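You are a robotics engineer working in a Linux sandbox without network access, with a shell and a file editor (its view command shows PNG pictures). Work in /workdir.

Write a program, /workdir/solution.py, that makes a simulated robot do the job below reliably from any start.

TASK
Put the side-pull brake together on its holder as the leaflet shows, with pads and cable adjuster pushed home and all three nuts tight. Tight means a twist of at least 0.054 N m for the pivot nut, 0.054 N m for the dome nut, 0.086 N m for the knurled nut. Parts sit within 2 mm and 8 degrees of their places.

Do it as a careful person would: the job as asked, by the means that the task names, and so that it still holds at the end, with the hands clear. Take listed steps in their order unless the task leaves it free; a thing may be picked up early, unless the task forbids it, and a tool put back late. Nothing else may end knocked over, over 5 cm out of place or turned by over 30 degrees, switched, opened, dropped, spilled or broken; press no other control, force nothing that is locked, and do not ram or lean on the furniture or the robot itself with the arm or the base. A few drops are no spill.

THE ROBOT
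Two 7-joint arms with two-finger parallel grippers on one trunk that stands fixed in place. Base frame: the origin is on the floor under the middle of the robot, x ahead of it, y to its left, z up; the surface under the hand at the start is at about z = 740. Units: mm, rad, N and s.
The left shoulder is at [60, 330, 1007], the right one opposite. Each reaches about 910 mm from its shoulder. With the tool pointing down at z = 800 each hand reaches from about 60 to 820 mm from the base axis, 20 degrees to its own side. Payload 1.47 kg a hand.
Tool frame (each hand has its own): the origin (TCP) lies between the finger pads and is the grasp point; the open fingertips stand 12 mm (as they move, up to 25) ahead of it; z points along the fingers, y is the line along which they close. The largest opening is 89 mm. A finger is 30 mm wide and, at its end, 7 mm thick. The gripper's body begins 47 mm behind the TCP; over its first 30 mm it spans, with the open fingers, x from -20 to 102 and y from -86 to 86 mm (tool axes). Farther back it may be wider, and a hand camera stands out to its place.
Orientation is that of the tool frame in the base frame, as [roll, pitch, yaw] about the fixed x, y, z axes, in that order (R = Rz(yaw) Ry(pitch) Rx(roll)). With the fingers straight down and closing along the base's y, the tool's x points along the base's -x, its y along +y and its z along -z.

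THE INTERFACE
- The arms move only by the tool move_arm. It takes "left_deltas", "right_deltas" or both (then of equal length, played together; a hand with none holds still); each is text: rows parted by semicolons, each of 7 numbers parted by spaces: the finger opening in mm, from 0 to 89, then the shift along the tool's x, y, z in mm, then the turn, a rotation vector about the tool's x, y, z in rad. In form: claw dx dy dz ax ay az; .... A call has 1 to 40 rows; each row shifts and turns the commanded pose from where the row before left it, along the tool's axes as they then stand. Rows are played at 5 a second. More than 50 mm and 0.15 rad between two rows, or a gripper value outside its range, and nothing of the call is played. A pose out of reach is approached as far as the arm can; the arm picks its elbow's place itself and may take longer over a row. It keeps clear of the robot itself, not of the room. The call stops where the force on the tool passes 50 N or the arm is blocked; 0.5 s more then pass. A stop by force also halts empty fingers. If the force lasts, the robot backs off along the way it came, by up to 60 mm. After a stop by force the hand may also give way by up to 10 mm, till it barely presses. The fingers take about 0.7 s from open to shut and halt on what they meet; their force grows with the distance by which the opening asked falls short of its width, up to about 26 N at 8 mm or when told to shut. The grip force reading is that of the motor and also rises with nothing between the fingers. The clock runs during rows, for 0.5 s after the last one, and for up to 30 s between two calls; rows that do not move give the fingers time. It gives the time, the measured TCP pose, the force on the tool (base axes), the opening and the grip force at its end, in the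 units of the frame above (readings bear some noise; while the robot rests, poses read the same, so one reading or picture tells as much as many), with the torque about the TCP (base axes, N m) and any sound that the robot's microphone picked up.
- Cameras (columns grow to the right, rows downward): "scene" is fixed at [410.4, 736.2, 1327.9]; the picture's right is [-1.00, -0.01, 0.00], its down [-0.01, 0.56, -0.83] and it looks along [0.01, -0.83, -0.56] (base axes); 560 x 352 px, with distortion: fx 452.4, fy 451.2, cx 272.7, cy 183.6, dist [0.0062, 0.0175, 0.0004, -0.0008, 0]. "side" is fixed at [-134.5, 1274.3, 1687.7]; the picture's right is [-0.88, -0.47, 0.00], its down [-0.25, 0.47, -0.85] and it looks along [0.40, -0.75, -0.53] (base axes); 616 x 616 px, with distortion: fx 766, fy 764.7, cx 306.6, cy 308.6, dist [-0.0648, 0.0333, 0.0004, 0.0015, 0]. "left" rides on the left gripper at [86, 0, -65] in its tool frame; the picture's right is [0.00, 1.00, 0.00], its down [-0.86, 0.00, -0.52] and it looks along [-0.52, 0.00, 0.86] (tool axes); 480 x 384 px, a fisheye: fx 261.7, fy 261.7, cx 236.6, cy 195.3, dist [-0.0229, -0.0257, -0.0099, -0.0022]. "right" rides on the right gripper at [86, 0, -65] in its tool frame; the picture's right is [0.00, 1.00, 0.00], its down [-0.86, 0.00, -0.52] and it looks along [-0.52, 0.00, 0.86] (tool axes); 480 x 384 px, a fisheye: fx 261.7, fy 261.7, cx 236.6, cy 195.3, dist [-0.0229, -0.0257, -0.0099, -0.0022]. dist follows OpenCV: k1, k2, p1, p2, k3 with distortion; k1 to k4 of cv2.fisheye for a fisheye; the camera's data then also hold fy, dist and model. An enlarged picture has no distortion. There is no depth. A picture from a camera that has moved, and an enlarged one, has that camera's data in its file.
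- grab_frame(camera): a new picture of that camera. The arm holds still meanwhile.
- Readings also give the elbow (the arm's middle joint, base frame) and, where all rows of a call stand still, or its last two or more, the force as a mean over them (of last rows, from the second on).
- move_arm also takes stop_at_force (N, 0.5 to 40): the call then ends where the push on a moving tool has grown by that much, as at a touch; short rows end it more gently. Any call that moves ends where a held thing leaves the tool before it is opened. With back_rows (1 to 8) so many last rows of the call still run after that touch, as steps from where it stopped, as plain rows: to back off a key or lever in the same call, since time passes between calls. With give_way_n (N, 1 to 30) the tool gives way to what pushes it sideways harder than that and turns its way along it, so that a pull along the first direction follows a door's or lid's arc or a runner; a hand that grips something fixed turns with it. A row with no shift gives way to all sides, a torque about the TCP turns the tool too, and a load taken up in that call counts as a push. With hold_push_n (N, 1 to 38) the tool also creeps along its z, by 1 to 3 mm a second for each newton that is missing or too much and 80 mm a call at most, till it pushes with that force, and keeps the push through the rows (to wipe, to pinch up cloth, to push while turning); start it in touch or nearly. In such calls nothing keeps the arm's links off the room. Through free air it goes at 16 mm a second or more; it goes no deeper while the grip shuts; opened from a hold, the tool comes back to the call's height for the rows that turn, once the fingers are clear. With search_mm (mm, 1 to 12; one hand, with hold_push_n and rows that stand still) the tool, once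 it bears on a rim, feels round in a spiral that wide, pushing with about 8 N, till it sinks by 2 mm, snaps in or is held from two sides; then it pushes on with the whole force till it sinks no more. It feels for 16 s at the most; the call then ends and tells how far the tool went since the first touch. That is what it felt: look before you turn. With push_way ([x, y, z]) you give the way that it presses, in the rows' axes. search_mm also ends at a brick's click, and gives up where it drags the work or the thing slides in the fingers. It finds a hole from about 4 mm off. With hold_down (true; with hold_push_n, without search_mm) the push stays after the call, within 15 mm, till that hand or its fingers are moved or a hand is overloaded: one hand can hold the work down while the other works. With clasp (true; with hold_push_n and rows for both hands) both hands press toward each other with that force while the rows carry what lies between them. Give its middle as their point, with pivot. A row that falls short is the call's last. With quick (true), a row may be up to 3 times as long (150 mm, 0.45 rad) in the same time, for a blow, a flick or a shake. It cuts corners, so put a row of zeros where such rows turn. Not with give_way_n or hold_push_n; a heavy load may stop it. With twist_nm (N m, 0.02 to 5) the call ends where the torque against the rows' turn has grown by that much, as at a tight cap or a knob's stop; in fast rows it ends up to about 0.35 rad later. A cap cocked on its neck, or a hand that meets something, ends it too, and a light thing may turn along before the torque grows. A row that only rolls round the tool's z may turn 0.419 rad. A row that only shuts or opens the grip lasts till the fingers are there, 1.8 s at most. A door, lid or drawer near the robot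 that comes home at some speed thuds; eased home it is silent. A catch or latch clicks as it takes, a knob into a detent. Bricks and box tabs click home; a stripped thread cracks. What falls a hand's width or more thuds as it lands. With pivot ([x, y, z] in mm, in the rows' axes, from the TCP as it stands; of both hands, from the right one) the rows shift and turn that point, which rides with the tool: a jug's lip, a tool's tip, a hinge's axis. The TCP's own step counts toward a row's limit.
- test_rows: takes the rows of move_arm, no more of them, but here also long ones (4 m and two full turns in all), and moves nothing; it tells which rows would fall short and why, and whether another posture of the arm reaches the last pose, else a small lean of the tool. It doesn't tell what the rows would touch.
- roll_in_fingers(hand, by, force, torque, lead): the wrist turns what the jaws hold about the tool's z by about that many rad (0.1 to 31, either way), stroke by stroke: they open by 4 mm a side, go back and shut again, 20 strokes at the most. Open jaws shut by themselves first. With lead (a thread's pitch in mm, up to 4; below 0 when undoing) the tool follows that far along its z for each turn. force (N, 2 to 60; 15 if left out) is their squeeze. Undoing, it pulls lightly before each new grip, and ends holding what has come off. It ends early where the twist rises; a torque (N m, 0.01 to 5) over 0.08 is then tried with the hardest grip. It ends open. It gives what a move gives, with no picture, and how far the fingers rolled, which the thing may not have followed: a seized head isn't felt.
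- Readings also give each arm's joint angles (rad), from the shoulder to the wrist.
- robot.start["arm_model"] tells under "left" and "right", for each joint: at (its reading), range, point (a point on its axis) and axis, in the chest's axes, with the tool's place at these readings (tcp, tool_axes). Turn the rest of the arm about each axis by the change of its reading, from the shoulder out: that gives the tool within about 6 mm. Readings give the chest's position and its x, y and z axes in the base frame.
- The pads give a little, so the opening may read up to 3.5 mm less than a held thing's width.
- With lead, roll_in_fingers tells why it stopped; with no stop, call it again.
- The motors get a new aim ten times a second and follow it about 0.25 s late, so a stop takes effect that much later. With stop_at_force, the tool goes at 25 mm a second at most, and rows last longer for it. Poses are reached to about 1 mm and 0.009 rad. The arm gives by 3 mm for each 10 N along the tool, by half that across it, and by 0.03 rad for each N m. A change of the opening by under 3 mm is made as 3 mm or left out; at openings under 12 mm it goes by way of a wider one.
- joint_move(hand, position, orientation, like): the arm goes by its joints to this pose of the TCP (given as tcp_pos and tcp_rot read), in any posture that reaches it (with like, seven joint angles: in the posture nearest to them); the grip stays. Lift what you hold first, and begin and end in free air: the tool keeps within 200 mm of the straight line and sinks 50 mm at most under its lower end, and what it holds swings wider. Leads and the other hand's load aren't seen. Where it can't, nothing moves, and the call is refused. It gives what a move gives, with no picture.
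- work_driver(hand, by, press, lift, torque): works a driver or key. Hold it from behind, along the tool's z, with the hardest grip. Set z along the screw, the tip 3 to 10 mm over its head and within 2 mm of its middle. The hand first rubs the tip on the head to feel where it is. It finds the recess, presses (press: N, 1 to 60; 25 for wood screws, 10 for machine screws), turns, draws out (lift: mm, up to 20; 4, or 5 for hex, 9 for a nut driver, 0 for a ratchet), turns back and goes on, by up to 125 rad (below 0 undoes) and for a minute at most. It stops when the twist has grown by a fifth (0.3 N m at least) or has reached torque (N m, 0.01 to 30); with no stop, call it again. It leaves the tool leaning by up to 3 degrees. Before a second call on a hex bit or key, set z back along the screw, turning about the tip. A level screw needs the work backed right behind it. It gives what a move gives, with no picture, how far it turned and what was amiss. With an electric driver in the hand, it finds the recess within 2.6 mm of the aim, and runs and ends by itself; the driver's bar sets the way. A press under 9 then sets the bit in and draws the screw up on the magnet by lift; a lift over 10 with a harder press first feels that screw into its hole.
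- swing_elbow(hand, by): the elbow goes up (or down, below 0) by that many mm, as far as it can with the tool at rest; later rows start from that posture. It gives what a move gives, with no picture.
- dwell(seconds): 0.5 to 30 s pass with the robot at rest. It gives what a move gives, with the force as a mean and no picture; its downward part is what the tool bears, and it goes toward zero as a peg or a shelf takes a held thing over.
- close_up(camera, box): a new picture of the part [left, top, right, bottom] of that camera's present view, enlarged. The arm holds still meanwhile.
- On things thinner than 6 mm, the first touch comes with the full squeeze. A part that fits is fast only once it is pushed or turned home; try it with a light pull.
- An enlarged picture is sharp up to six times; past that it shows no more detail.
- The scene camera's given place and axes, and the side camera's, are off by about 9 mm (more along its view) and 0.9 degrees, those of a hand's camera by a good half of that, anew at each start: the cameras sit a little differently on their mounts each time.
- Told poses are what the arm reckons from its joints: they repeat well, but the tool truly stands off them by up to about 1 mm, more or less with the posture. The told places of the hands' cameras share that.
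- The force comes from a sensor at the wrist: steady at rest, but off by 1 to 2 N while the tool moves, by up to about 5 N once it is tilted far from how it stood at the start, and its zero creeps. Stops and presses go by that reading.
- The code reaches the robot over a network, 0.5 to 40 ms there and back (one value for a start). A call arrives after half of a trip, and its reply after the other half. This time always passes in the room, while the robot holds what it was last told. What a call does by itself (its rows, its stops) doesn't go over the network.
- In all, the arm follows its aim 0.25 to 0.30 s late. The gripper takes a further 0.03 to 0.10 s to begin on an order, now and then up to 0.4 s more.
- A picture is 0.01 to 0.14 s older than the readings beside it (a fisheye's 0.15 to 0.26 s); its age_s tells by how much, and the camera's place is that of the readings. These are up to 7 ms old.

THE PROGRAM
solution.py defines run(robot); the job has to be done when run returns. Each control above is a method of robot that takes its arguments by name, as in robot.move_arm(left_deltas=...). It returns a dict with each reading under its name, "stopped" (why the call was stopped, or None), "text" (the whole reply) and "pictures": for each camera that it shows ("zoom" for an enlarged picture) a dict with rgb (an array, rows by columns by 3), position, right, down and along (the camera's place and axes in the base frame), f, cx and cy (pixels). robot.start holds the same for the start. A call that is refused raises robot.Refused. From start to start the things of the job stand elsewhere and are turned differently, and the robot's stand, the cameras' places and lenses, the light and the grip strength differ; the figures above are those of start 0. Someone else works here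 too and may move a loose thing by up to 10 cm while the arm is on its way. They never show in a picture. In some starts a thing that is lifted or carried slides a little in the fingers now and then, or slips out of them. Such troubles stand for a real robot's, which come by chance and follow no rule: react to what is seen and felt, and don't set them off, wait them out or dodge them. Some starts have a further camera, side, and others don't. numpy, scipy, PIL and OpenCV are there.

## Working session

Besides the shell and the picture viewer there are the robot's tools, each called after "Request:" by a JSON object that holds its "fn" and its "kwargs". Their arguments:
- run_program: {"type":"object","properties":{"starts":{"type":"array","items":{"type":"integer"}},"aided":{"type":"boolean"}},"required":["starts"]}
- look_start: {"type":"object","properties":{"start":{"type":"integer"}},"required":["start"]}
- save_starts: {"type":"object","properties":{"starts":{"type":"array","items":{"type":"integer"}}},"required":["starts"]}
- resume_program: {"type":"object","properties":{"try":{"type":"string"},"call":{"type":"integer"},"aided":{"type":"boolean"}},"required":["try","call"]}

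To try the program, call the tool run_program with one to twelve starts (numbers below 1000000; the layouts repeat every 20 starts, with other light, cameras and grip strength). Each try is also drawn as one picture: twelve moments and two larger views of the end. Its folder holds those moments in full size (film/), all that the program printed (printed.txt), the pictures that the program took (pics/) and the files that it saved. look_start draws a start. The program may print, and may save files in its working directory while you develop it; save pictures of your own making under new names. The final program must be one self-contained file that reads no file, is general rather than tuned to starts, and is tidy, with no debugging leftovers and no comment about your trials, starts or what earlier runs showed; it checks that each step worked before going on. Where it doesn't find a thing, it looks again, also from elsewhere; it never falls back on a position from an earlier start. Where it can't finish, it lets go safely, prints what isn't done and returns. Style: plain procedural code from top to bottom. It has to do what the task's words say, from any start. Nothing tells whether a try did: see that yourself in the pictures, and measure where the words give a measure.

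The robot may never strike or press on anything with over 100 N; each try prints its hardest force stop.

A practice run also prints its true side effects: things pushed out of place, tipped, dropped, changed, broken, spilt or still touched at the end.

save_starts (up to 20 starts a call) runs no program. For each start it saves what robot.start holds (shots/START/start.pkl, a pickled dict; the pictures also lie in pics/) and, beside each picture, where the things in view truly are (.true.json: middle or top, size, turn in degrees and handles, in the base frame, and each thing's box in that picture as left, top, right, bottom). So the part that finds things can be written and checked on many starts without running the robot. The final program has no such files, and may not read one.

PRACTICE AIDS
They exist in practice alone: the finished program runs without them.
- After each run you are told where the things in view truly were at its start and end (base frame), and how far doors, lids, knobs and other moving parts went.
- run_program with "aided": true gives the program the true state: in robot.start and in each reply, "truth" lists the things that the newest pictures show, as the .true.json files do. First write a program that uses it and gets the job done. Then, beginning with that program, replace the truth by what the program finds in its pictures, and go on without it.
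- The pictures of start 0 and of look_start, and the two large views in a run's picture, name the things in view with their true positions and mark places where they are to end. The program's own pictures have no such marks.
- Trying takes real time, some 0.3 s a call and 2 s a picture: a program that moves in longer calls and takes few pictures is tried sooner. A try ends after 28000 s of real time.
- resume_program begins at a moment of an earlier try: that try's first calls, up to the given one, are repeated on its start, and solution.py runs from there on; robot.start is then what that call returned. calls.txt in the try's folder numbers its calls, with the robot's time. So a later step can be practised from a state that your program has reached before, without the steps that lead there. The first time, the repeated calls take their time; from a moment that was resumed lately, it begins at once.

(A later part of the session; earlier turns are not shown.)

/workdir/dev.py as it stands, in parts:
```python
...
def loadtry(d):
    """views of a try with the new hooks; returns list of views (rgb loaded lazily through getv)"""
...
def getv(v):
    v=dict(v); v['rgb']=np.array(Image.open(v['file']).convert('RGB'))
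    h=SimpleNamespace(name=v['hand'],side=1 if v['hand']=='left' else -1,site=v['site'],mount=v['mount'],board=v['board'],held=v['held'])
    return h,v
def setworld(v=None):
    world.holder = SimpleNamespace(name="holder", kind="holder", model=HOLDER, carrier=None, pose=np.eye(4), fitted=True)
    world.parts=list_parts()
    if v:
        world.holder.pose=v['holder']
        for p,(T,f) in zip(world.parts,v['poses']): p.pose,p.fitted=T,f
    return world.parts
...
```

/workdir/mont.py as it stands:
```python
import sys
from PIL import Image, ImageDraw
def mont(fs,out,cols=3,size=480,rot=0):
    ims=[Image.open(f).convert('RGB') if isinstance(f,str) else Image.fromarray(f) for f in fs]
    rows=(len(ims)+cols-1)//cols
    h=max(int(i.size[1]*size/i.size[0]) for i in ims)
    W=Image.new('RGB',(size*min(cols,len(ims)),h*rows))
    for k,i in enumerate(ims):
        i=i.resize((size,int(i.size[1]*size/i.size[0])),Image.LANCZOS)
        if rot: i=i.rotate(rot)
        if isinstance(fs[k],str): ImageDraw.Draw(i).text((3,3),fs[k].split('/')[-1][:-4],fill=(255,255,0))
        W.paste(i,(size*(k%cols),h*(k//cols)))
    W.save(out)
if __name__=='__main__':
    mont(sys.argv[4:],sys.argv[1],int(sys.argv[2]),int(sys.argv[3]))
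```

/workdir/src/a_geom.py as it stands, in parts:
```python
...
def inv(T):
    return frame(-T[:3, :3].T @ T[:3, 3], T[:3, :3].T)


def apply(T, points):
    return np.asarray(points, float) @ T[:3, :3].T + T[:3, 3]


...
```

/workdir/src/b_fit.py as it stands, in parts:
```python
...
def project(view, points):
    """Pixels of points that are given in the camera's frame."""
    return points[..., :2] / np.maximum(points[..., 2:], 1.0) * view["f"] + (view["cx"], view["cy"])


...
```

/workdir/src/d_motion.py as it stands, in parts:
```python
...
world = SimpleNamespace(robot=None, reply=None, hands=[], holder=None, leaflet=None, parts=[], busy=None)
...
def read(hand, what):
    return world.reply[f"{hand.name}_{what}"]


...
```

```bash
cd /workdir && cat dev.py | head -80; cat t28.py; ls runs/036_start218 runs/036_start218/pics | head -40
```

```text
import pickle,json,glob,sys
for _f in sorted(glob.glob('/workdir/src/[a-y]_*.py')): exec(compile(open(_f).read(),_f,'exec'))
from PIL import Image
from mont import mont
np.set_printoptions(precision=2,suppress=True,linewidth=160)
def told(z):
    R=np.c_[z['right'],z['down'],z['along']]; u,_,v=np.linalg.svd(R)
    return frame(z['position'],u@v)
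def loadv(f):
    z=json.load(open(f+'.json')); z['rgb']=np.array(Image.open(f+'.png').convert('RGB')); z['told']=told(z); z['cam']=z['told']; return z
def loadp(f):
    P=pickle.load(open(f,'rb'))
    for z in P: z['told']=told(z); z['cam']=z['told']
    return P
def draw(view,items,scale=1,img=None,crop=False):
    im=cv2.resize(view['rgb'],None,fx=scale,fy=scale,interpolation=cv2.INTER_CUBIC) if img is None else img
    U=[]
    for it in items:
        model,T=it[:2]; covers=it[2] if len(it)>2 else ()
        uv=outline(view,model,T,covers,4/scale)[1]; U.append(uv)
        for u in uv:
            x,y=np.round((u+0.5)*scale-0.5).astype(int); im[y:y+1,x:x+1]=(0,255,0)
            if scale==1: im[y:y+1,x:x+2]=(0,255,0)
    if crop:
        U=np.concatenate(U)*scale; lo=U.min(0);hi=U.max(0);c=(lo+hi)/2;r=(hi-lo).max()/2+15
        im=cv2.getRectSubPix(im,(int(2*r),int(2*r)),(float(int(c[0]))+.5,float(int(c[1]))+.5))
    return im
def fitshape(build,p0,ps,sights,q0,qs,reaches=(10,7,5,4,3,3,3),spacing=4,verbose=True):
    """joint fit of shape params p (dict of arrays) and pose params q; sights(q)->[(view,key,T,covers)], build(p)->{key:model}"""
    keys=list(p0); sizes=[np.size(p0[k]) for k in keys]
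    flat=lambda d:np.concatenate([np.broadcast_to(np.array(d[k],float),np.shape(p0[k])).ravel() for k in keys])
    def un(v):
        o={};i=0
        for k,n in zip(keys,sizes): o[k]=v[i:i+n].reshape(np.shape(p0[k])) if np.ndim(p0[k]) else v[i]; i+=n
        return o
    x0=np.r_[flat(p0),q0]; sp=np.r_[flat({k:ps.get(k,ps.get('*',1.0)) for k in keys}),qs]; n=sum(sizes); x=x0.copy()
    for reach in reaches:
        M=build(un(x[:n])); found=[]
        for view,key,T,covers in sights(x[n:]):
            pts,uv,nr,rim,(ei,sh)=outline(view,M[key],T,covers,spacing)
            off,cl=find_edges(view,uv,nr,reach) if len(uv) else (np.zeros(0),np.zeros(0))
            found.append((ei,sh,nr,(uv*nr).sum(1)+off,cl))
        cl=np.concatenate([f[4] for f in found])
        def misses(x,M=None):
            M=M or build(un(x[:n])); o=[]
            for (view,key,T,_),(ei,sh,nr,t,_) in zip(sights(x[n:]),found):
                e=M[key]['edges'][ei]; o.append((project(view,apply(T,e[:,0]+(e[:,1]-e[:,0])*sh[:,None]))*nr).sum(1)-t)
            return np.concatenate(o)
        m=misses(x,M)
        J=np.stack([(misses(x+1e-4*sp*d,M if i>=n else None)-m)*1e4 if sp[i]>1e-5 else 0*m for i,d in enumerate(np.eye(len(x)))],1)
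        st=np.zeros(len(x))
        for w in (0.6*reach,0.4*reach,0.25*reach,0.25*reach):
            W=0.1*cl/(1+((m+J@st)/w)**2)**2
            st=-np.linalg.solve((J.T*W)@J+np.eye(len(x)),(J.T*W)@m+(x-x0)/np.maximum(sp,1e-9))
        x=x+st*sp; r=m+J@st
        if verbose: print(reach,'quality %.3f'%np.mean(cl*np.exp(-.5*(r/1.2)**2)),'med %.2f'%np.median(np.abs(r[cl>.5])),len(r))
    return un(x[:n]),x[n:]
def show(p):
    for k,v in p.items(): print(k,'=',np.round(v,2).tolist())
def rect(view,T,half,n=480,grid=2):
    g=(np.arange(n)+.5)/n*2*half-half; xx,yy=np.meshgrid(g,-g)
    uv=project(view,apply(T,np.stack([xx,yy,0*xx],-1))).astype(np.float32)
    im=cv2.remap(view['rgb'],uv,None,cv2.INTER_CUBIC)
    if grid:
      for a in np.arange(-(half//grid)*grid,half,grid):
        for b in np.arange(-(half//grid)*grid,half,grid):
            i=int((half-b)/2/half*n); j=int((a+half)/2/half*n)
            im[i:i+2,j:j+2]=(255,0,255) if a==0 or b==0 else (0,255,0)
    return im
def loadrun(d):
    D=pickle.load(open(d+'/views.pkl','rb'))
    for v in D['views']: v['rgb']=cv2.imdecode(v.pop('jpg'),1)
    return D['views'],D['extra']
def loadtry(d):
    """views of a try with the new hooks; returns list of views (rgb loaded lazily through getv)"""
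    V=[]; f=open(d+'/views.pk','rb')
    while True:
        try: V.append(pickle.load(f))
        except EOFError: break
    F=sorted(glob.glob(d+'/pics/*_zoom.png'),key=lambda s:int(s.split('/')[-1].split('_')[0]))
exec(open('dev.py').read())
world.reply={'clock':0}
ims=[]
for d,n,kind in (('62',51,'red'),('70',48,'red'),('74',48,'red'),('54',48,'red'),('65',54,'silver'),('74',75,'silver')):
    V=loadtry('runs/035_start'+d); h,v=getv(V[n]); P=setworld(v); part=[p for p in P if p.kind==kind][0]
    sight_held(h,part,v)
    T=inv(h.mount)@h.held
    im=draw(v,[(part.model,T,own_fingers(h,v))],3)
    c=project(v,T[:3,3])*3
    ims.append(cv2.getRectSubPix(im,(800,800),(float(c[0]),float(c[1]))))
mont(ims,'pics/a.png',3,560)
runs/036_start218:
calls.txt
film
film.png
log.txt
pics
printed.txt
solution.py
state_00_160.0.pkl
state_00_179.9.pkl
state_01_264.2.pkl
state_02_295.8.pkl
state_03_331.9.pkl
state_03_358.0.pkl
state_04_407.2.pkl
state_05_446.7.pkl
state_06_488.8.pkl
state_07_526.2.pkl
state_08_1013.8.pkl
state_08_703.4.pkl
state_08_740.8.pkl
state_08_881.9.pkl
state_08_965.1.pkl
state_end_1073.2.pkl
views.pk

runs/036_start218/pics:
000_left.json
000_left.png
000_right.json
000_right.png
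000_scene.json
000_scene.png
000_side.json
000_side.png
005_zoom.json
005_zoom.png
006_zoom.json
006_zoom.png
010_zoom.json
```

```bash
cd /workdir && cat src/b_fit.py src/c_models.py
```

```text
# ---------------------------------------------------------------- fitting shapes to pictures
# A view is a dict: rgb, f, cx, cy and cam, the camera's frame (x right, y down, z along) in the base frame.

def project(view, points):
    """Pixels of points that are given in the camera's frame."""
    return points[..., :2] / np.maximum(points[..., 2:], 1.0) * view["f"] + (view["cx"], view["cy"])


def pixels(view, points):
    return project(view, apply(inv(view["cam"]), points))


def on_level(view, uv, z):
    """Where the rays through pixels uv meet the level plane at height z."""
    uv = np.asarray(uv, float)
    rays = np.concatenate([(uv - (view["cx"], view["cy"])) / view["f"], np.ones(uv.shape[:-1] + (1,))], -1)
    rays = rays @ view["cam"][:3, :3].T
    eye = view["cam"][:3, 3]
    return eye + rays * ((z - eye[2]) / np.minimum(rays[..., 2:], -1e-3))


def tones(view):
    """The picture in lightness and two colour channels, with the dark range stretched."""
    if "tones" not in view:
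        c = cv2.GaussianBlur(np.log(view["rgb"].astype(np.float32) + 25), (0, 0), 0.9)
        mix = np.array([[0.33, 0.34, 0.33], [1.0, -1.0, 0.0], [0.4, 0.4, -0.8]], np.float32)
        view["tones"] = c @ mix.T
    return view["tones"]


def outline(view, model, T, covers=(), spacing=5.0):
    """Points on the visible edges of a model whose frame in the camera's frame is T.

    Returns their places on the model, their pixels, the edges' normals in the picture (outward on the
    silhouette), which of them are on the silhouette, and (edge index, share of its length).
    """
    edges = model["edges"]
    eye = inv(T)[:3, 3]
    sight = unit(eye - edges[:, :2].mean(1))
    f1, f2 = (edges[:, 2] * sight).sum(1), (edges[:, 3] * sight).sum(1)
    sharp = (edges[:, 2] * edges[:, 3]).sum(1) < 0.6
    rim = f1 * f2 < 0
    index = np.flatnonzero(rim | (sharp & (np.maximum(f1, f2) > 0.15)))
    ends = project(view, apply(T, edges[index, :2]))
    length = np.linalg.norm(ends[:, 1] - ends[:, 0], axis=1)
    total = np.cumsum(np.minimum(length, 2000))
    marks = np.arange(spacing / 2, total[-1], spacing)
    k = np.searchsorted(total, marks)
    share = 1 - (total[k] - marks) / np.minimum(length[k], 2000)
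    e = edges[index[k]]
    points = e[:, 0] + (e[:, 1] - e[:, 0]) * share[:, None]
    seen = apply(T, points)
    uv = project(view, seen)
    h, w = view["rgb"].shape[:2]
    keep = (uv[:, 0] > 4) & (uv[:, 0] < w - 5) & (uv[:, 1] > 4) & (uv[:, 1] < h - 5) & (seen[:, 2] > 20)
    keep[keep] = ~hidden(points[keep], eye, model["blocks"])
    for cover, C in covers:
        keep[keep] = ~hidden(apply(inv(C), seen[keep]), inv(C)[:3, 3], cover["blocks"], cover.get("slack", 0.15))
    normal = unit(ends[k, 1] - ends[k, 0])[:, ::-1] * (1, -1)
    outward = project(view, apply(T, points + 0.1 * (e[:, 2] + e[:, 3]))) - uv
    normal *= np.where((normal * outward).sum(1) < 0, -1, 1)[:, None]
    return points[keep], uv[keep], normal[keep], rim[index[k]][keep], (index[k][keep], share[keep])


def profiles(image, uv, normal, reach):
    """The image along each normal, from -reach to +reach pixels."""
    steps = np.arange(-reach, reach + 1)
    total = 0
    for aside in (-1.5, 0, 1.5):
        at = (uv + aside * normal[:, ::-1] * (1, -1))[:, None] + normal[:, None] * steps[:, None]
        total = total + cv2.remap(image, at.astype(np.float32), None, cv2.INTER_LINEAR, borderMode=cv2.BORDER_REPLICATE)
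    return total / 3


def find_edges(view, uv, normal, reach):
    """For each point, how far along its normal the best edge lies, and how clear it is (0 to 1)."""
    line = profiles(tones(view), uv, normal, reach + 2)
    slope = np.linalg.norm(line[:, 2:] - line[:, :-2], axis=2) / 2
    mid = slope[:, 1:-1]
    peak = (mid >= slope[:, :-2]) & (mid > slope[:, 2:])
    steps = np.arange(-reach, reach + 1)
    clear = mid ** 2 / (mid ** 2 + 0.03 ** 2)
    k = (peak * clear * mid ** 0.3 * np.exp(-1.2 * (steps / reach) ** 2)).argmax(1)
    i = np.arange(len(k))
    a, b, c = slope[i, k], slope[i, k + 1], slope[i, k + 2]
    fine = np.clip((a - c) / np.minimum(2 * (a - 2 * b + c), -1e-9), -0.5, 0.5)
    return steps[k] + fine, (clear * peak)[i, k]


def find_borders(share, uv, normal, reach):
    """As find_edges, for where a map of shares falls from high inside to low outside."""
    line = profiles(share, uv, normal, reach + 4)
    fall = sum(line[:, 4 - k:line.shape[1] - 4 - k] - line[:, 4 + k:line.shape[1] - 4 + k] for k in (1, 2, 3, 4)) / 4
    steps = np.arange(-reach, reach + 1)
    k = (fall * np.exp(-0.5 * (steps / reach) ** 2)).argmax(1)
    return steps[k], np.clip(1.5 * fall[np.arange(len(k)), k], 0, 1)


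def fit(sights, start, spread, reaches=(12, 8, 5, 3, 3), spacing=5.0, colour=None):
    """Adjusts parameters until the models' edges lie on the pictures' edges.

    sights(q) lists (view, model, the model's frame in the camera's frame, covers). spread is how far each
    parameter may be from start. With colour, silhouettes are laid on the borders of that map of the views.
    Returns the parameters and the share of the edges that were found.
    """
    q, spread = np.array(start, float), np.array(spread, float)
    quality = 0.0
    for reach in reaches:
        found = []
        for view, model, T, covers in sights(q):
            points, uv, normal, rim = outline(view, model, T, covers, spacing)[:4]
            if len(uv) == 0:
                offset = clear = np.zeros(0)
            elif colour:
                offset, clear = find_borders(view[colour], uv, normal, reach)
                clear = clear * rim
            else:
                offset, clear = find_edges(view, uv, normal, reach)
            found.append((points, normal, (uv * normal).sum(1) + offset, clear))
        clear = np.concatenate([f[3] for f in found])
        if len(clear) < 12:
            return q, 0.0

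        def misses(p):
            return np.concatenate([(project(s[0], apply(s[2], f[0])) * f[1]).sum(1) - f[2]
                                   for s, f in zip(sights(p), found)])

        miss = misses(q)
        J = np.stack([(misses(q + 1e-4 * spread * d) - miss) * 1e4 for d in np.eye(len(q))], 1)
        step = np.zeros(len(q))
        for width in (0.6 * reach, 0.4 * reach, 0.25 * reach, 0.25 * reach):
            weight = 0.1 * clear / (1 + ((miss + J @ step) / width) ** 2) ** 2
            step = -np.linalg.solve((J.T * weight) @ J + np.eye(len(q)), (J.T * weight) @ miss + (q - start) / spread)
        q = q + step * spread
        quality = float(np.mean(clear * np.exp(-0.5 * ((miss + J @ step) / 1.2) ** 2)))
    return q, quality


# ---------------------------------------------------------------- the things of the job
# Site frame: its origin is where the pivot bolt's axis meets the board's top, x points from the rim block to the
# bolt, z up. A part's frame has its origin under the middle of its hole and stands as the site frame does once
# the part is fitted. All in mm.

PLATE_TOP, BOLT_TOP, SHOE_TOP, STUD_TOP, BOARD_THICK = 18.0, 60.0, 18.0, 17.0, 9.0
PLATE = (-75, 47, -62, 74)
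BOARD = (-180, 100, -245, 245)
STUD = (-4.3, 56.5)
SHOE_X, SHOE_BACK = -52.2, 23.8
ALONG_X = turn(Y, np.pi / 2)
BARREL = shift(36.0, 56.5, 2.8) @ ALONG_X
PEGS = {"first brass washer": (-15, 125), "nylon washer": (-15, 170), "second brass washer": (-15, 215),
        "cable washer": (-75, 125), "dome nut": (-75, 170), "pivot nut": (-75, 215), "return spring": (60, 140)}
PEG_TOP = 8.0
TIGHT = {"nut": 0.054, "dome": 0.054, "knurled": 0.086}
FREE_ENTRY = {"nut": 3.8, "dome": 0.7, "knurled": 3.4}  # how far a nut slips on before its thread takes
CRADLE = shift(-140.5, 215, 6.5)
ROUND = ("spacer", "brass", "nylon", "steel", "knurled")
NUTS = ("nut", "dome", "knurled")
WASHERS = ("brass", "nylon", "steel")
ARMS = ("red", "silver")
PUSHED = ("pad", "adjuster")
KEYED = ARMS + ("spring",)  # free to swing on the bolt, but right only one way round


def holder_shape():
    """The plate, the pivot bolt, the arms' rests, the rim block with its foot, the shoes' stops, the spring's pins."""
    x0, x1, y0, y1 = PLATE
    plate = np.array([box(x0 + bevel, x1 - bevel, y0 + bevel, y1 - bevel, z, z)[0]
                      for bevel, z in ((2.2, 0), (0, 2.2), (0, 16.55), (1.45, PLATE_TOP))])
    shape = [plate, lathe([(2.9, PLATE_TOP), (2.9, 58.95), (2.0, BOLT_TOP)]),
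             post(-0.55, 42.15, 3.55, PLATE_TOP, 33.9), post(27.5, 34.1, 3.55, PLATE_TOP, 41.9),
             box(-59.8, -44.3, -9, 9, 19, 43.1), box(-60.15, -44.1, -17.05, 17.05, PLATE_TOP, 19)]
    for s in (-1, 1):
        shape.append(lathe([(2.2, PLATE_TOP), (2.2, 23.7), (1.8, 24.6)], shift(-52.1, s * 30.05), 16))
        shape.append(lathe([(1.8, PLATE_TOP), (1.8, 30), (1.4, 31)], shift(-26.15, s * 16.5), 16))
    return shape


def rack_shape():
    """The pegs, stands and sockets on the board."""
    shape = [post(x, y, 4.5 if "nut" in name else 6, 0, PEG_TOP, 12) for name, (x, y) in PEGS.items()]
    for x, y, top, lever in ((65, -185.5, 16, (-0.5, 42.2)), (-66, -185.5, 24, (27.5, 34.2))):
        shape += [post(x, y, 7.5, 0, top, 12), post(x, y, 2.5, top, top + 4, 12),
                  post(x + lever[0], y + lever[1], 3.5, 0, top, 12)]
    for y in (95, 150):
        shape.append(box(-151, -129, y - 11.5, y + 11.5, 0, 8))
    return shape + [box(-140.5, -127.5, y, y + 2.5, 0, 3.5) for y in (206, 221.5)]


def shoe_shape(s, top):
    """The pad's shoe with the lug and nut behind it; s is the side of the rim that it is on."""
    shape = [box(SHOE_X - 8.1, SHOE_X + 8.1, *sorted((s * SHOE_BACK, s * 26)), top - 34, top),
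             box(-60, -43.3, *sorted((s * 26, s * 30.3)), -0.6, 6.5),
             lathe([(4.1, 30.3), (4.1, 34.6)], shift(SHOE_X, 0, 3) @ turn(X, -s * np.pi / 2), 6, np.pi / 6)]
    for k in (-1, 1):
        wall = [(8.2, SHOE_BACK), (6.7, 17.55), (4.7, 17.55), (6.15, SHOE_BACK)]
        shape.append(prism([(SHOE_X + k * x, s * y) for x, y in wall], top - 34, top))
    return shape


def ring(radius, height, hole, bevel=0.0, n=24):
    profile = [(radius, 0), (radius, height)]
    if bevel:
        profile = [(radius - bevel, 0), (radius, 1.45 * bevel), (radius, height - 1.45 * bevel), (radius - bevel, height)]
    return mesh([lathe(profile, n=n)], [(shift(z=height), hole), (turn(X, np.pi), hole)])


BOW = np.array([(-1.5, 5.1, 3, 6.5, 3.0), (-7.6, 19.4, 3, 6.5, 2.95), (-20.3, 31.0, 3, 5.8, 2.7),
                (-35.3, 32.4, 3, 5.0, 2.4), (-45.8, 28.1, 3, 4.0, 2.6)])
RED_BARS = [BOW * (1, -1, 1, 1, 1), np.array([(-0.2, 5.2, 3, 6.45, 2.85), (1.65, 21.3, 3, 6.05, 2.85),
                                              (0.35, 36.8, 3, 5.65, 2.6), (-3.4, 54, 3, 5.4, 2.6)])]
SILVER_BARS = [BOW, np.array([(3.3, 2.8, 3, 6.6, 3.0), (17.9, 16.4, 3, 6.05, 2.9), (27.1, 33.8, 3, 5.7, 2.6),
                              (30.2, 52, 2.8, 5.2, 2.65)])]
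WIRE = np.array([(x, y, 3, 0.8, 0.8) for x, y in ((2.7, 6.9), (8.6, 12.6), (11, 19.4), (7.9, 26.2), (1.6, 27.9),
                                                   (-5.8, 25.1), (-14.5, 21.9), (-22.5, 21), (-30.8, 21))])
HUB, HUB_HOLES = post(0, 0, 8.95, 0.1, 5.8), [(shift(z=5.8), 3.3), (turn(X, np.pi), 3.3)]

HOLDER = mesh(holder_shape())
RACK = mesh(rack_shape())
SLAB = mesh([box(*BOARD, -BOARD_THICK, -1.5)])
LEAFLET = mesh([prism([(0, 0), (193, 0), (147, 265)], -210, 210, turn(X, np.pi / 2))])
RED = [HUB, post(*STUD, 7.5, 0.1, 6), tube(RED_BARS[0]), tube(RED_BARS[1], 6)]
SILVER = [HUB, lathe([(6.75, -12), (6.75, 0)], BARREL), tube(SILVER_BARS[0]), tube(SILVER_BARS[1], 6)]
MODELS = {
    "holder": HOLDER,
    "spacer": ring(8.95, 8, 3.5, 0.3),
    "spring": mesh([post(0, 0, 7.9, 0, 6), tube(WIRE, 12, 6), tube(WIRE * (1, -1, 1, 1, 1), 12, 6)],
                   [(shift(z=6), 3.5), (turn(X, np.pi), 3.5)]),
    "brass": ring(8.25, 2, 3.4),
    "nylon": ring(8.4, 2, 3.3),
    "steel": ring(7.35, 2, 3.3),
    "red": mesh(RED + [lathe([(2.95, 6), (2.95, 15.9), (2.0, STUD_TOP)], shift(*STUD), 16)]
                + shoe_shape(-1, SHOE_TOP), HUB_HOLES),
    "silver": mesh(SILVER + shoe_shape(1, SHOE_TOP - 8),
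                   HUB_HOLES + [(BARREL, 3.7), (BARREL @ shift(z=-12) @ turn(X, np.pi), 3.7)]),
    "nut": ring(5.8, 5, 3.25, n=6),
    "dome": mesh([lathe([(5.8, 0), (5.8, 5)], n=6),
                  lathe([(4.7, 5), (4.7, 6.3), (4.3, 8.1), (3.3, 9.6), (1.8, 10.65), (0.3, 11)], n=16)],
                 [(turn(X, np.pi), 3.25)]),
    "knurled": ring(7.9, 8, 3.3, 0.55),
    "pad": mesh([box(-6.5, 0.5, -4.5, 4.5, 0, 42), prism([(0.5, -4.5), (6.5, -6), (6.5, 6), (0.5, 4.5)], 0, 42)]),
    "adjuster": mesh([lathe([(6.45, 0), (6.45, 13)], ALONG_X), lathe([(2, -17.8), (2.8, -16.9), (2.8, 0)], ALONG_X, 16)]),
}
MODELS["pad"]["edges"] = mesh([prism([(-6.5, -4.5), (0.5, -4.5), (6.5, -6), (6.5, 6), (0.5, 4.5), (-6.5, 4.5)], 0, 42)])["edges"]
COLOURS = {"spacer": "black", "spring": "black", "nut": "black", "pad": "black", "red": "red", "brass": "brass",
           "knurled": "brass", "adjuster": "brass", "nylon": "grey", "steel": "grey", "silver": "grey", "dome": "grey"}
for kind, model in MODELS.items():
    model["points"] = np.concatenate([loft.reshape(-1, 3) for loft in model["shape"]])
    model["middle"] = (model["points"].min(0) + model["points"].max(0)) / 2
    model["radius"] = np.linalg.norm(model["points"] - model["middle"], axis=1).max()
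    model["painted"] = {"red": RED, "spring": model["shape"][:1]}.get(kind, model["shape"])


def resting_turns(kind, upset=False):
    """The ways in which a part may lie; with upset, the rarer ones."""
    def spin(T, span, step):
        return [turn(Z, np.radians(a)) @ T for a in np.arange(0, span, step)]

    upright, side = np.eye(4), turn(X, np.pi / 2)
    if kind in ARMS:
        rings = ((62, 12), (95, 14), (128, 12), (158, 7), (180, 1)) if upset else ((0, 1), (15, 6), (30, 12))
        return [T for lean, n in rings for a in np.arange(n) * 2 * np.pi / n
                for T in spin(turn((np.cos(a), np.sin(a), 0), np.radians(lean)), 360, 15)]
    if kind == "pad":
        return (spin(upright, 360, 10) + spin(side @ turn(Z, -0.115), 360, 10)
                + spin(turn(Y, np.pi / 2), 180, 10) + spin(turn(Y, -np.pi / 2), 180, 10))
    if kind == "spring":
        return spin(upright, 360, 15)
    if kind == "adjuster":
        return [ALONG_X] + spin(upright, 360, 10)
    lying = spin(side, 360 if kind == "dome" else 180, 15) + spin(turn(X, 0.8), 360, 30)
    return lying + (spin(upright, 60, 15) if kind in ("nut", "dome") else [upright])


def floor_at(points):
    """The height of the table, the board or the holder's plate under points."""
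    level = np.full(points.shape[:-1], -BOARD_THICK)
    for T, (x0, x1, y0, y1), top in ((np.eye(4), BOARD, 0), (world.holder.pose, PLATE, PLATE_TOP)):
        x, y = np.moveaxis((points[..., :2] - T[:2, 3]) @ T[:2, :2], -1, 0)
        level = np.where((x >= x0) & (x <= x1) & (y >= y0) & (y <= y1), top, level)
    return level


def leaflet_at(points, margin):
    """The height of the leaflet's stand, grown by a margin, under points; till it is seen it counts as endless."""
    T = shift(BOARD[1] + 32) if world.leaflet is None else world.leaflet
    x, y = np.moveaxis((points[..., :2] - T[:2, 3]) @ T[:2, :2], -1, 0)
    within = (np.abs(y) < 214 + margin) | (world.leaflet is None)
    return np.where(within, np.minimum((x + margin) * 1.8, 265 + margin), -90) - BOARD_THICK


# ---------------------------------------------------------------- the hand

DOWN = frame(R=np.diag([-1.0, 1.0, -1.0]))
LENS = frame((86.5, 0, -65), np.c_[Y, unit((-0.8557, 0, -0.5175)), unit((-0.5175, 0, 0.8557))])


def tip(opening):
    """How far the fingertips stand ahead of the TCP."""
    return -30.4 + np.sqrt(55.0 ** 2 - (opening / 2 - 8.7) ** 2)


def finger_model(opening):
    """Both fingers with their pads, in the tool's frame."""
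    shape = []
    for half, end, near, far in ((15.5, tip(opening), 2.2, 7.25), (14.65, tip(opening) - 1.05, 0.15, 2.2)):
        corner = [(half - 2.2 + 2.2 * np.cos(a), end - 2.2 + 2.2 * np.sin(a)) for a in (0, np.pi / 4, np.pi / 2)]
        plate = [(half, end - 38)] + corner + [(-x, z) for x, z in corner[::-1]] + [(-half, end - 38)]
        shape += [prism(plate, s * (opening / 2 + near), s * (opening / 2 + far), turn(X, np.pi / 2)) for s in (-1, 1)]
    return mesh(shape)


def knuckle_model(opening):
    """Blocks that hold the linkage behind the fingertips and the gripper's body."""
    shape = [box(-40, 24, -60, 60, -90, -45)]
    for s in (-1, 1):
        shape.append(box(-13, 13, *sorted((s * (opening / 2 + 7), s * (opening / 2 + 16))), -40, tip(opening) - 11))
        shape.append(box(-17, 17, *sorted((s * (opening / 2 - 1), s * (opening / 2 + 42))), -60, tip(opening) - 27))
    return mesh(shape)


def hand_boxes(opening):
    """The room that the hand takes: middles and half sizes of boxes in the tool's frame."""
    w, t = opening / 2, tip(opening)
    spans = [(-20, 22, -58, 58, -75, -46), (-42, 42, -62, 62, -260, -75), (40, 106, -19, 19, -125, -48)]
    for s in (-1, 1):
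        for x, near, far, z0, z1 in ((15.3, 0, 7.3, t - 13, t), (15.3, 0, 13, t - 30, t - 13),
                                     (15.3, 0, 22, t - 45, t - 30), (17, 0, 42, -62, t - 45)):
            spans.append((-x, x, *sorted((s * (w + near), s * (w + far))), z0, z1))
    spans = np.array(spans, float).reshape(-1, 3, 2)
    return spans.mean(2), np.diff(spans, axis=2)[..., 0] / 2


@lru_cache
def hand_points(opening):
    """Points on the edges and the front faces of the hand, in the tool's frame."""
    points = []
    for middle, half in zip(*hand_boxes(opening)):
        n = np.ceil(2 * half / (3.0 if half[1] < 7 else 9.0)).astype(int) + 1
        grid = np.stack(np.meshgrid(*[np.linspace(-1, 1, k) for k in n]), -1).reshape(-1, 3)
        on_edge = (np.abs(grid) > 0.999).sum(1) >= 2
        points.append(middle + half * grid[on_edge | (grid[:, 2] > 0.999) | (np.abs(grid[:, 0]) > 0.999)])
    return np.concatenate(points)


OPEN_HAND = hand_points(89)
```

```bash
cd /workdir && sed -n 80,140p dev.py; cat > t30.py <<'EOF'
exec(open('dev.py').read())
world.reply={'clock':0}
V=loadtry('runs/036_start218')
ims=[]
for n in (82,96,101,102,108,113):
    h,v=getv(V[n]); P=setworld(v); part=[p for p in P if p.kind=='dome'][0]
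    T=inv(h.mount)@h.held
    c=project(v,apply(T,(0,0,5)))
    raw=cv2.getRectSubPix(v['rgb'],(160,160),(float(c[0]),float(c[1])))
    ims.append(cv2.resize(raw,None,fx=3,fy=3,interpolation=cv2.INTER_CUBIC))
mont(ims,'pics/a.png',3,480)
EOF
python3 t30.py
```

```text
    F=sorted(glob.glob(d+'/pics/*_zoom.png'),key=lambda s:int(s.split('/')[-1].split('_')[0]))
    for v,p in zip(V,F): v['file']=p
    assert len(V)==len(F),(len(V),len(F))
    return V
def getv(v):
    v=dict(v); v['rgb']=np.array(Image.open(v['file']).convert('RGB'))
    h=SimpleNamespace(name=v['hand'],side=1 if v['hand']=='left' else -1,site=v['site'],mount=v['mount'],board=v['board'],held=v['held'])
    return h,v
def setworld(v=None):
    world.holder = SimpleNamespace(name="holder", kind="holder", model=HOLDER, carrier=None, pose=np.eye(4), fitted=True)
    world.parts=list_parts()
    if v:
        world.holder.pose=v['holder']
        for p,(T,f) in zip(world.parts,v['poses']): p.pose,p.fitted=T,f
    return world.parts
def loadstate(f):
    d=pickle.load(open(sorted(glob.glob(f))[0],'rb'))
    world.hands,world.parts,world.busy,world.holder,world.leaflet=d['hands'],d['parts'],d['busy'],d['holder'],d.get('leaflet')
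    for p in world.parts+[world.holder]: p.model=MODELS[p.kind]
    return world.parts
def sheet(d,idx,out='pics/a.png',cols=4,size=400):
    V=loadtry(d); ims=[]
    for i in idx:
        im=np.array(Image.open(V[i]['file']).convert('RGB').resize((size,size),Image.LANCZOS)); cv2.putText(im,str(i),(4,16),0,0.55,(255,255,0),2); ims.append(im)
    mont(ims,out,cols,size)
```

View /workdir/pics/a.png

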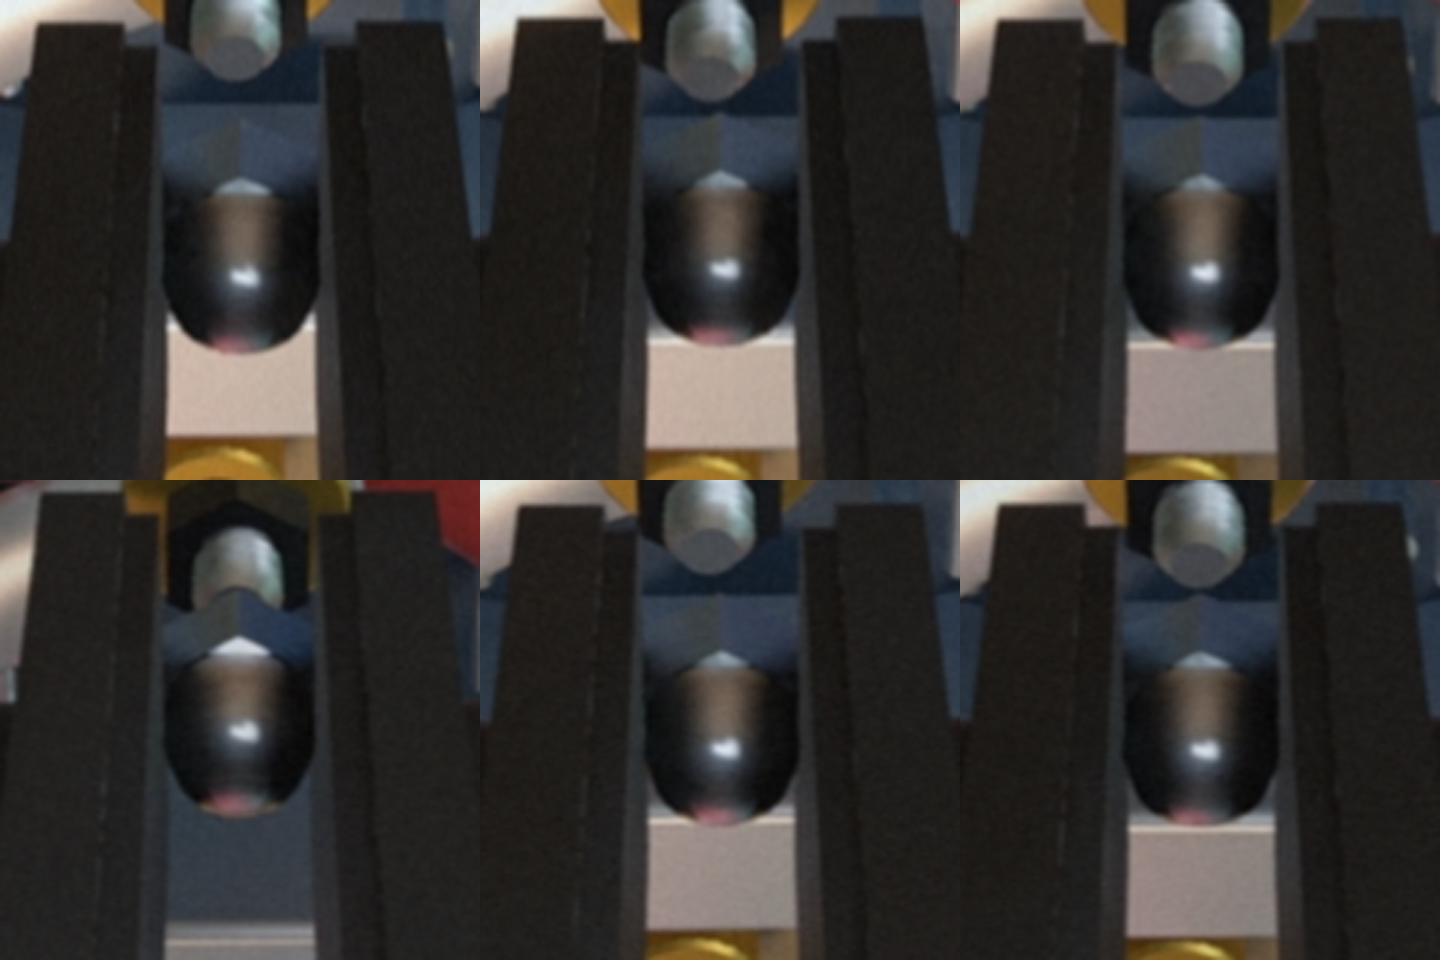

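```bash
cd /workdir && grep -h -B1 -E "wider" runs/03[0-6]_start*/log.txt runs/02[5-9]_start*/log.txt | grep -v "^--" | paste - - | cut -c1-190 | grep -v -E "red arm [^ ]*\[|silver arm \[" | head -70
```

```text
440 held second brass washer [-1.38  0.03 -0.  ] [0.  0.8 0. ] 0.38 60	440   wider [-3.43  0.09 -0.19] [-0.2 -1.7  0.1] 0.77
320 held nylon washer [-0.12 -0.29 -0.  ] [-0.  -2.6 -0.1] 0.45 51	320   wider [-0.16  0.06 -0.72] [ 0.4  2.6 -0. ] 0.66
317 held nylon washer [ 0.42 -0.05 -0.  ] [-0.  -1.9 -0. ] 0.5 51	317   wider [-0.11  0.04 -0.17] [ 0.3  3.7 -0.1] 0.64
248 held first brass washer [-0.68 -0.11 -0.  ] [ 0.  -0.1 -0. ] 0.36 45	248   wider [-2.58 -0.01  0.14] [ 0.2  0.9 -0. ] 0.77
669 held dome nut [-1.2   0.02 -0.  ] [-0.   0.3  0. ] 0.5 81	669   wider [-0.79  0.02 -1.27] [ -0.  -11.3   0. ] 0.61
417 held nylon washer [-0.21  0.01 -0.  ] [-0.   0.2  0. ] 0.48 68	417   wider [-0.15  0.14 -0.46] [-0.3  3.5 -0. ] 0.66
330 held nylon washer [-0.69 -0.22 -0.  ] [ 0.  -1.9 -0. ] 0.44 52	330   wider [-0.49  0.02 -0.84] [-0.   2.2  0. ] 0.65
571 held dome nut [-1.28  0.05 -0.  ] [ 0.   0.2 -0. ] 0.41 67	571   wider [-1.1  -0.03 -1.87] [-0.2 -9.   0.1] 0.6
723 held dome nut [-0.56  0.04 -0.  ] [0.  0.1 0. ] 0.45 82	723   wider [-1.15  0.03 -1.3 ] [  0.2 -25.    0.1] 0.59
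865 held dome nut [ 0.04 -0.   -0.  ] [ 0.  -0.1 -0. ] 0.47 96	865   wider [-0.58  0.04 -0.71] [  0.1 -15.9  -0.2] 0.59
910 held dome nut [-0.29 -0.01 -0.  ] [-0.   0.   0.1] 0.45 101	910   wider [-0.35  0.08 -0.86] [-0.  -8.9 -0. ] 0.58
995 held dome nut [ 0.01  0.02 -0.  ] [ 0.  -0.1 -0. ] 0.46 108	995   wider [-0.76  0.06 -0.72] [  0.1 -15.8  -0.1] 0.58
1047 held dome nut [-0.13 -0.08 -0.  ] [-0.   0.   0.1] 0.49 113	1047   wider [-0.73  0.01 -0.78] [ -0.  -16.3  -0.1] 0.57
406 held nylon washer [-0.85 -0.18 -0.  ] [-0.  -1.2  0. ] 0.44 60	406   wider [-0.48  0.15 -0.95] [-0.2  3.  -0. ] 0.69
462 held nylon washer [-0.11 -0.05 -0.  ] [ 0.  -0.1 -0. ] 0.5 67	462   wider [-0.12  0.08 -0.36] [ 0.4  3.3 -0.1] 0.67
```

```bash
cd /workdir && cat > t31.py <<'EOF'
import glob,re,numpy as np
for f in sorted(glob.glob('runs/03[1-6]_start*/log.txt')):
    L=open(f).read().split('\n')
    for i,l in enumerate(L):
        m=re.match(r'(\d+) held (.*?) \[(.*?)\] \[(.*?)\] ([\d.]+) (\d+)',l)
        if m:
            t=np.array(m[3].split(),float); r=np.array(m[4].split(),float)
            w=L[i+1] if 'wider' in L[i+1] else ''
            if np.abs(t).max()>1.8 or np.abs(r).max()>3 or (w and ('arm' in m[2] and 'pad' not in m[2])): print(f.split('/')[1],l[:100],'|',w)
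EOF
python3 t31.py | cut -c1-220; grep -h -E "TROUBLE" runs/03[1-6]_start*/log.txt | sed 's/^[0-9]* //' | cut -c1-90 | sort | uniq -c | sort -rn
```

```text
035_start71 507 held silver arm [ 0.99  0.53 -0.37] [ 1.2 -0.1 -3.1] 0.66 65 | 
035_start76 341 held red arm [ 0.02 -0.07 -0.52] [ 0.8 -2.7 -0.7] 0.46 60 | 341   wider [ 0.02 -0.07 -0.52] [ 0.8 -2.7 -0.7] 0.54
036_start207 322 held red arm [-0.78 -0.35  0.55] [ 0.2  0.3 -3.5] 0.76 51 | 
036_start209 414 held silver arm [ 0.39  0.84 -1.52] [ 2.3 -0.2 -3.1] 0.68 63 | 
     15 TROUBLE the arm fell short
     12 TROUBLE the adjuster or the arms do not stay in their places
      6 TROUBLE while getting clear the holder was not found
      4 TROUBLE the pivot nut cannot be gripped as it lies
      4 TROUBLE the dome nut has turned in the fingers
      4 TROUBLE stopped in row 5 (right hand): the held thing left the tool; the commanded pose is
      3 TROUBLE while getting clear the arm fell short
      3 TROUBLE the holder could not be seen from all round
      2 TROUBLE the silver arm's pad is not on its seat
      2 TROUBLE the silver arm's pad is not in the fingers
      2 TROUBLE the red arm is not on its seat
      2 TROUBLE the knurled nut is not on its seat
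      1 TROUBLE the pivot spacer is not where it was
      1 TROUBLE the pivot nut is not in the fingers
      1 TROUBLE the fingers could not get round the silver arm's pad
      1 TROUBLE the fingers could not get round the pivot spacer
      1 TROUBLE the dome nut does not go in
      1 TROUBLE the camera could not be calibrated
      1 TROUBLE the cable washer is not on its seat
      1 TROUBLE stopped in row 6 (left hand): the held thing left the tool; the commanded pose is 
      1 TROUBLE stopped in row 18 (left hand): the held thing left the tool; the commanded pose is
      1 TROUBLE a move was refused: row 2 steps farther than a row can; nothing moved
```

```bash
cd /workdir && for s in 203 207 208 209; do echo "== $s"; grep -n -B2 -A1 -E "fell short|refused" runs/036_start$s/log.txt | cut -c1-170; done | head -150
```

```text
== 203
19-107   found pivot spacer [702.6  50.7 744.3] 0
20-107 blobs grey [(0.87, array([-130., -159.])), (0.86, array([-124., -160.])), (0.31, array([-30.,   5.])), (0.3, array([  13., -220.]))]
21:116 TROUBLE the arm fell short
22-116 blobs grey [(0.87, array([-130., -159.])), (0.86, array([-124., -160.])), (0.31, array([-30.,   5.])), (0.3, array([  13., -220.]))]
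23:117 TROUBLE the arm fell short
24-117 blobs grey [(0.87, array([-130., -159.])), (0.86, array([-124., -160.])), (0.31, array([-30.,   5.])), (0.3, array([  13., -220.]))]
25:119 TROUBLE the arm fell short
26-119 blobs grey [(0.87, array([-130., -159.])), (0.86, array([-124., -160.])), (0.31, array([-30.,   5.])), (0.3, array([  13., -220.]))]
27:121 TROUBLE the arm fell short
28-121 blobs grey [(0.87, array([-130., -159.])), (0.86, array([-124., -160.])), (0.31, array([-30.,   5.])), (0.3, array([  13., -220.]))]
--
173-593 range 0.1 4.6
174-599 stroke False 0.0 1.4 [-0.6 -0.7  7.1] -0.02 10.1 
175:599 TROUBLE a move was refused: row 2 steps farther than a row can; nothing moved
176-609 holder [-0.21 -0.12  0.14] 0.7 at [-0.2 -0.1] -0.0 arms [(0.3, array([ 0.4, -0.3])), (-0.6, array([-0. , -0.2]))]
== 207
190-682 closed 12.9 13 25.0 [-0.4  1.3 -0.6]
191-695 put down True [ 0.3  0.3 -0.2] [-1.2  1.7  1.4]
192:699 TROUBLE the arm fell short
193:700 TROUBLE while getting clear the arm fell short
194:701 TROUBLE while getting clear the arm fell short
195:701 TROUBLE while getting clear the arm fell short
196-701 REAL 2374 cpu 55
== 208
31-149 reached False [-0.11  0.06 -0.4 ] [ 0.1 -0.1  0.4]
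32-150 closed 18.0 18 27.6 [ 0.  -0.1  0.4]
33:156 TROUBLE the arm fell short
34-164 put down True [0.7 0.6 0.3] [-0.2  0.   0.2]
--
96-353 reached False [-0.81 -0.11  0.32] [ 0.5 -0.1  0.3]
97-354 closed 16.9 16.8 27.9 [0.2 0.1 0.3]
98:360 TROUBLE the arm fell short
99-367 put down True [ 0.2 -0.3  0.1] [0.2 0.3 0.6]
--
134-474 reached False [-0.35 -0.07 -0.14] [0.  0.3 0.5]
135-475 closed 16.9 16.6 28.2 [0.  0.2 0.2]
136:481 TROUBLE the arm fell short
137-488 put down True [-0.3 -0.8  1.7] [0.  0.1 0.5]
--
145-522 reached False [ 0.25 -0.36 -0.48] [-0.1  0.1  0.3]
146-523 closed 16.9 16.6 28.4 [-0.3  0.3  0.2]
147:528 TROUBLE the arm fell short
148-535 put down False [0.3 0.  0.1] [ 0.4 -0.1  2.6]
--
156-569 reached False [-0.3  -0.39  0.02] [0.2 0.2 0.2]
157-570 closed 16.9 16.6 27.7 [-1.   0.9  0.4]
158:575 TROUBLE the arm fell short
159-582 put down True [-0.5 -1.2  2.9] [0.2 0.2 0.5]
--
167-615 reached False [ 0.38 -0.05 -0.16] [-0.1  0.2  0.4]
168-616 closed 16.9 16.6 28.0 [-0.1  0.   0.4]
169:622 TROUBLE the arm fell short
170-629 put down False [-0.1 -0.  -0.1] [-0.6  1.   3. ]
== 209
82-303 DONE first brass washer
83-303 REAL 558 cpu 47
84:305 TROUBLE the arm fell short
85-306 holder [-0.29 -0.25  0.25] 0.78 at [-0.2 -0.3] -0.1 arms []
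--
112-382 DONE nylon washer
113-382 REAL 709 cpu 52
114:383 TROUBLE the arm fell short
115-383 TROUBLE while getting clear the holder was not found
--
117-383 TROUBLE while getting clear the holder was not found
118-383 REAL 719 cpu 52
119:384 TROUBLE the arm fell short
120-384 TROUBLE while getting clear the holder was not found
--
122-384 TROUBLE while getting clear the holder was not found
123-384 REAL 728 cpu 53
124:385 TROUBLE the arm fell short
125-388 holder [-0.68 -0.33  0.2 ] 0.75 at [-0.7 -1.1] -0.1 arms [(0.7, array([ 0.1, -0.2]))]
```

```bash
cd /workdir && cat devhooks.py; sed -n 1,12p runs/036_start208/calls.txt | cut -c1-300; grep -n -E " 15[3-7]\.[0-9]" runs/036_start208/calls.txt | cut -c1-400 | head -20
```

```text
# ======== development hooks
import pickle as _pk, glob, os as _os, time as _time, traceback as _tb
np.set_printoptions(precision=2,suppress=True,linewidth=250,legacy='1.25')
_LOG=open('log.txt','w'); _N=[0]; _T0=_time.time(); _META=open('views.pk','wb')
LIMIT=[1900,6000]
def note(*w): print('%.0f'%world.reply['clock'],*w,file=_LOG,flush=True)
def snd(): return [l for l in world.reply['text'].split('\n') if not l.startswith(('left','right','clock','chest'))] or ''
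_picture=picture
def picture(hand,window):
    if world.reply['clock']>LIMIT[0] or _time.time()-_T0>LIMIT[1]: raise SystemError('watchdog')
    v=_picture(hand,window)
    k={a:b for a,b in v.items() if a!='rgb'}
    k.update(mount=hand.mount,hand=hand.name,board=hand.board,site=hand.site,clock=world.reply['clock'],held=hand.held,holder=world.holder.pose,poses=[(p.pose,p.fitted) for p in world.parts])
    k['n']=v['n']=_N[0]; _N[0]+=1
    _pk.dump(k,_META); _META.flush(); return v
def save_state(tag):
    M=[(p,p.model) for p in world.parts+[world.holder]]
    for p,_ in M: p.model=None
    _pk.dump(dict(hands=world.hands,parts=world.parts,busy=world.busy,holder=world.holder,leaflet=world.leaflet),open('state_%s_%.1f.pkl'%(tag,world.reply['clock']),'wb'))
    for p,m in M: p.model=m
    note('REAL',round(_time.time()-_T0),'cpu',round(_time.process_time()))
def load_state(robot,f):
    d=_pk.load(open(glob.glob(f)[0],'rb')); world.robot=robot; world.reply=robot.start
    world.hands,world.parts,world.busy,world.holder=d['hands'],d['parts'],d['busy'],d['holder']
    world.leaflet=d.get('leaflet')
    for p in world.parts+[world.holder]: p.model=MODELS[p.kind]
_add_part=add_part
def add_part(part):
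    save_state('%02d'%world.parts.index(part) if False else '%02d'%[p is part for p in world.parts].index(True))
    return _add_part(part)
_move=move
def move(hand,*g,**k):
    _move(hand,*g,**k)
    if snd(): note('SOUND',snd())
_run=run
def run(robot):
    try: _run(robot)
    except BaseException:
        note('EXC',_tb.format_exc()); raise
    finally: save_state('end')
1 2.5 s move_arm
2 4.1 s move_arm
3 4.1 s close_up
4 4.2 s close_up
5 4.4 s test_rows
6 6.1 s move_arm
7 6.1 s close_up
8 6.1 s close_up
9 6.2 s test_rows
10 9.3 s move_arm
11 9.3 s close_up
12 9.3 s close_up
111:111 153.1 s move_arm
112:112 156.1 s move_arm
```

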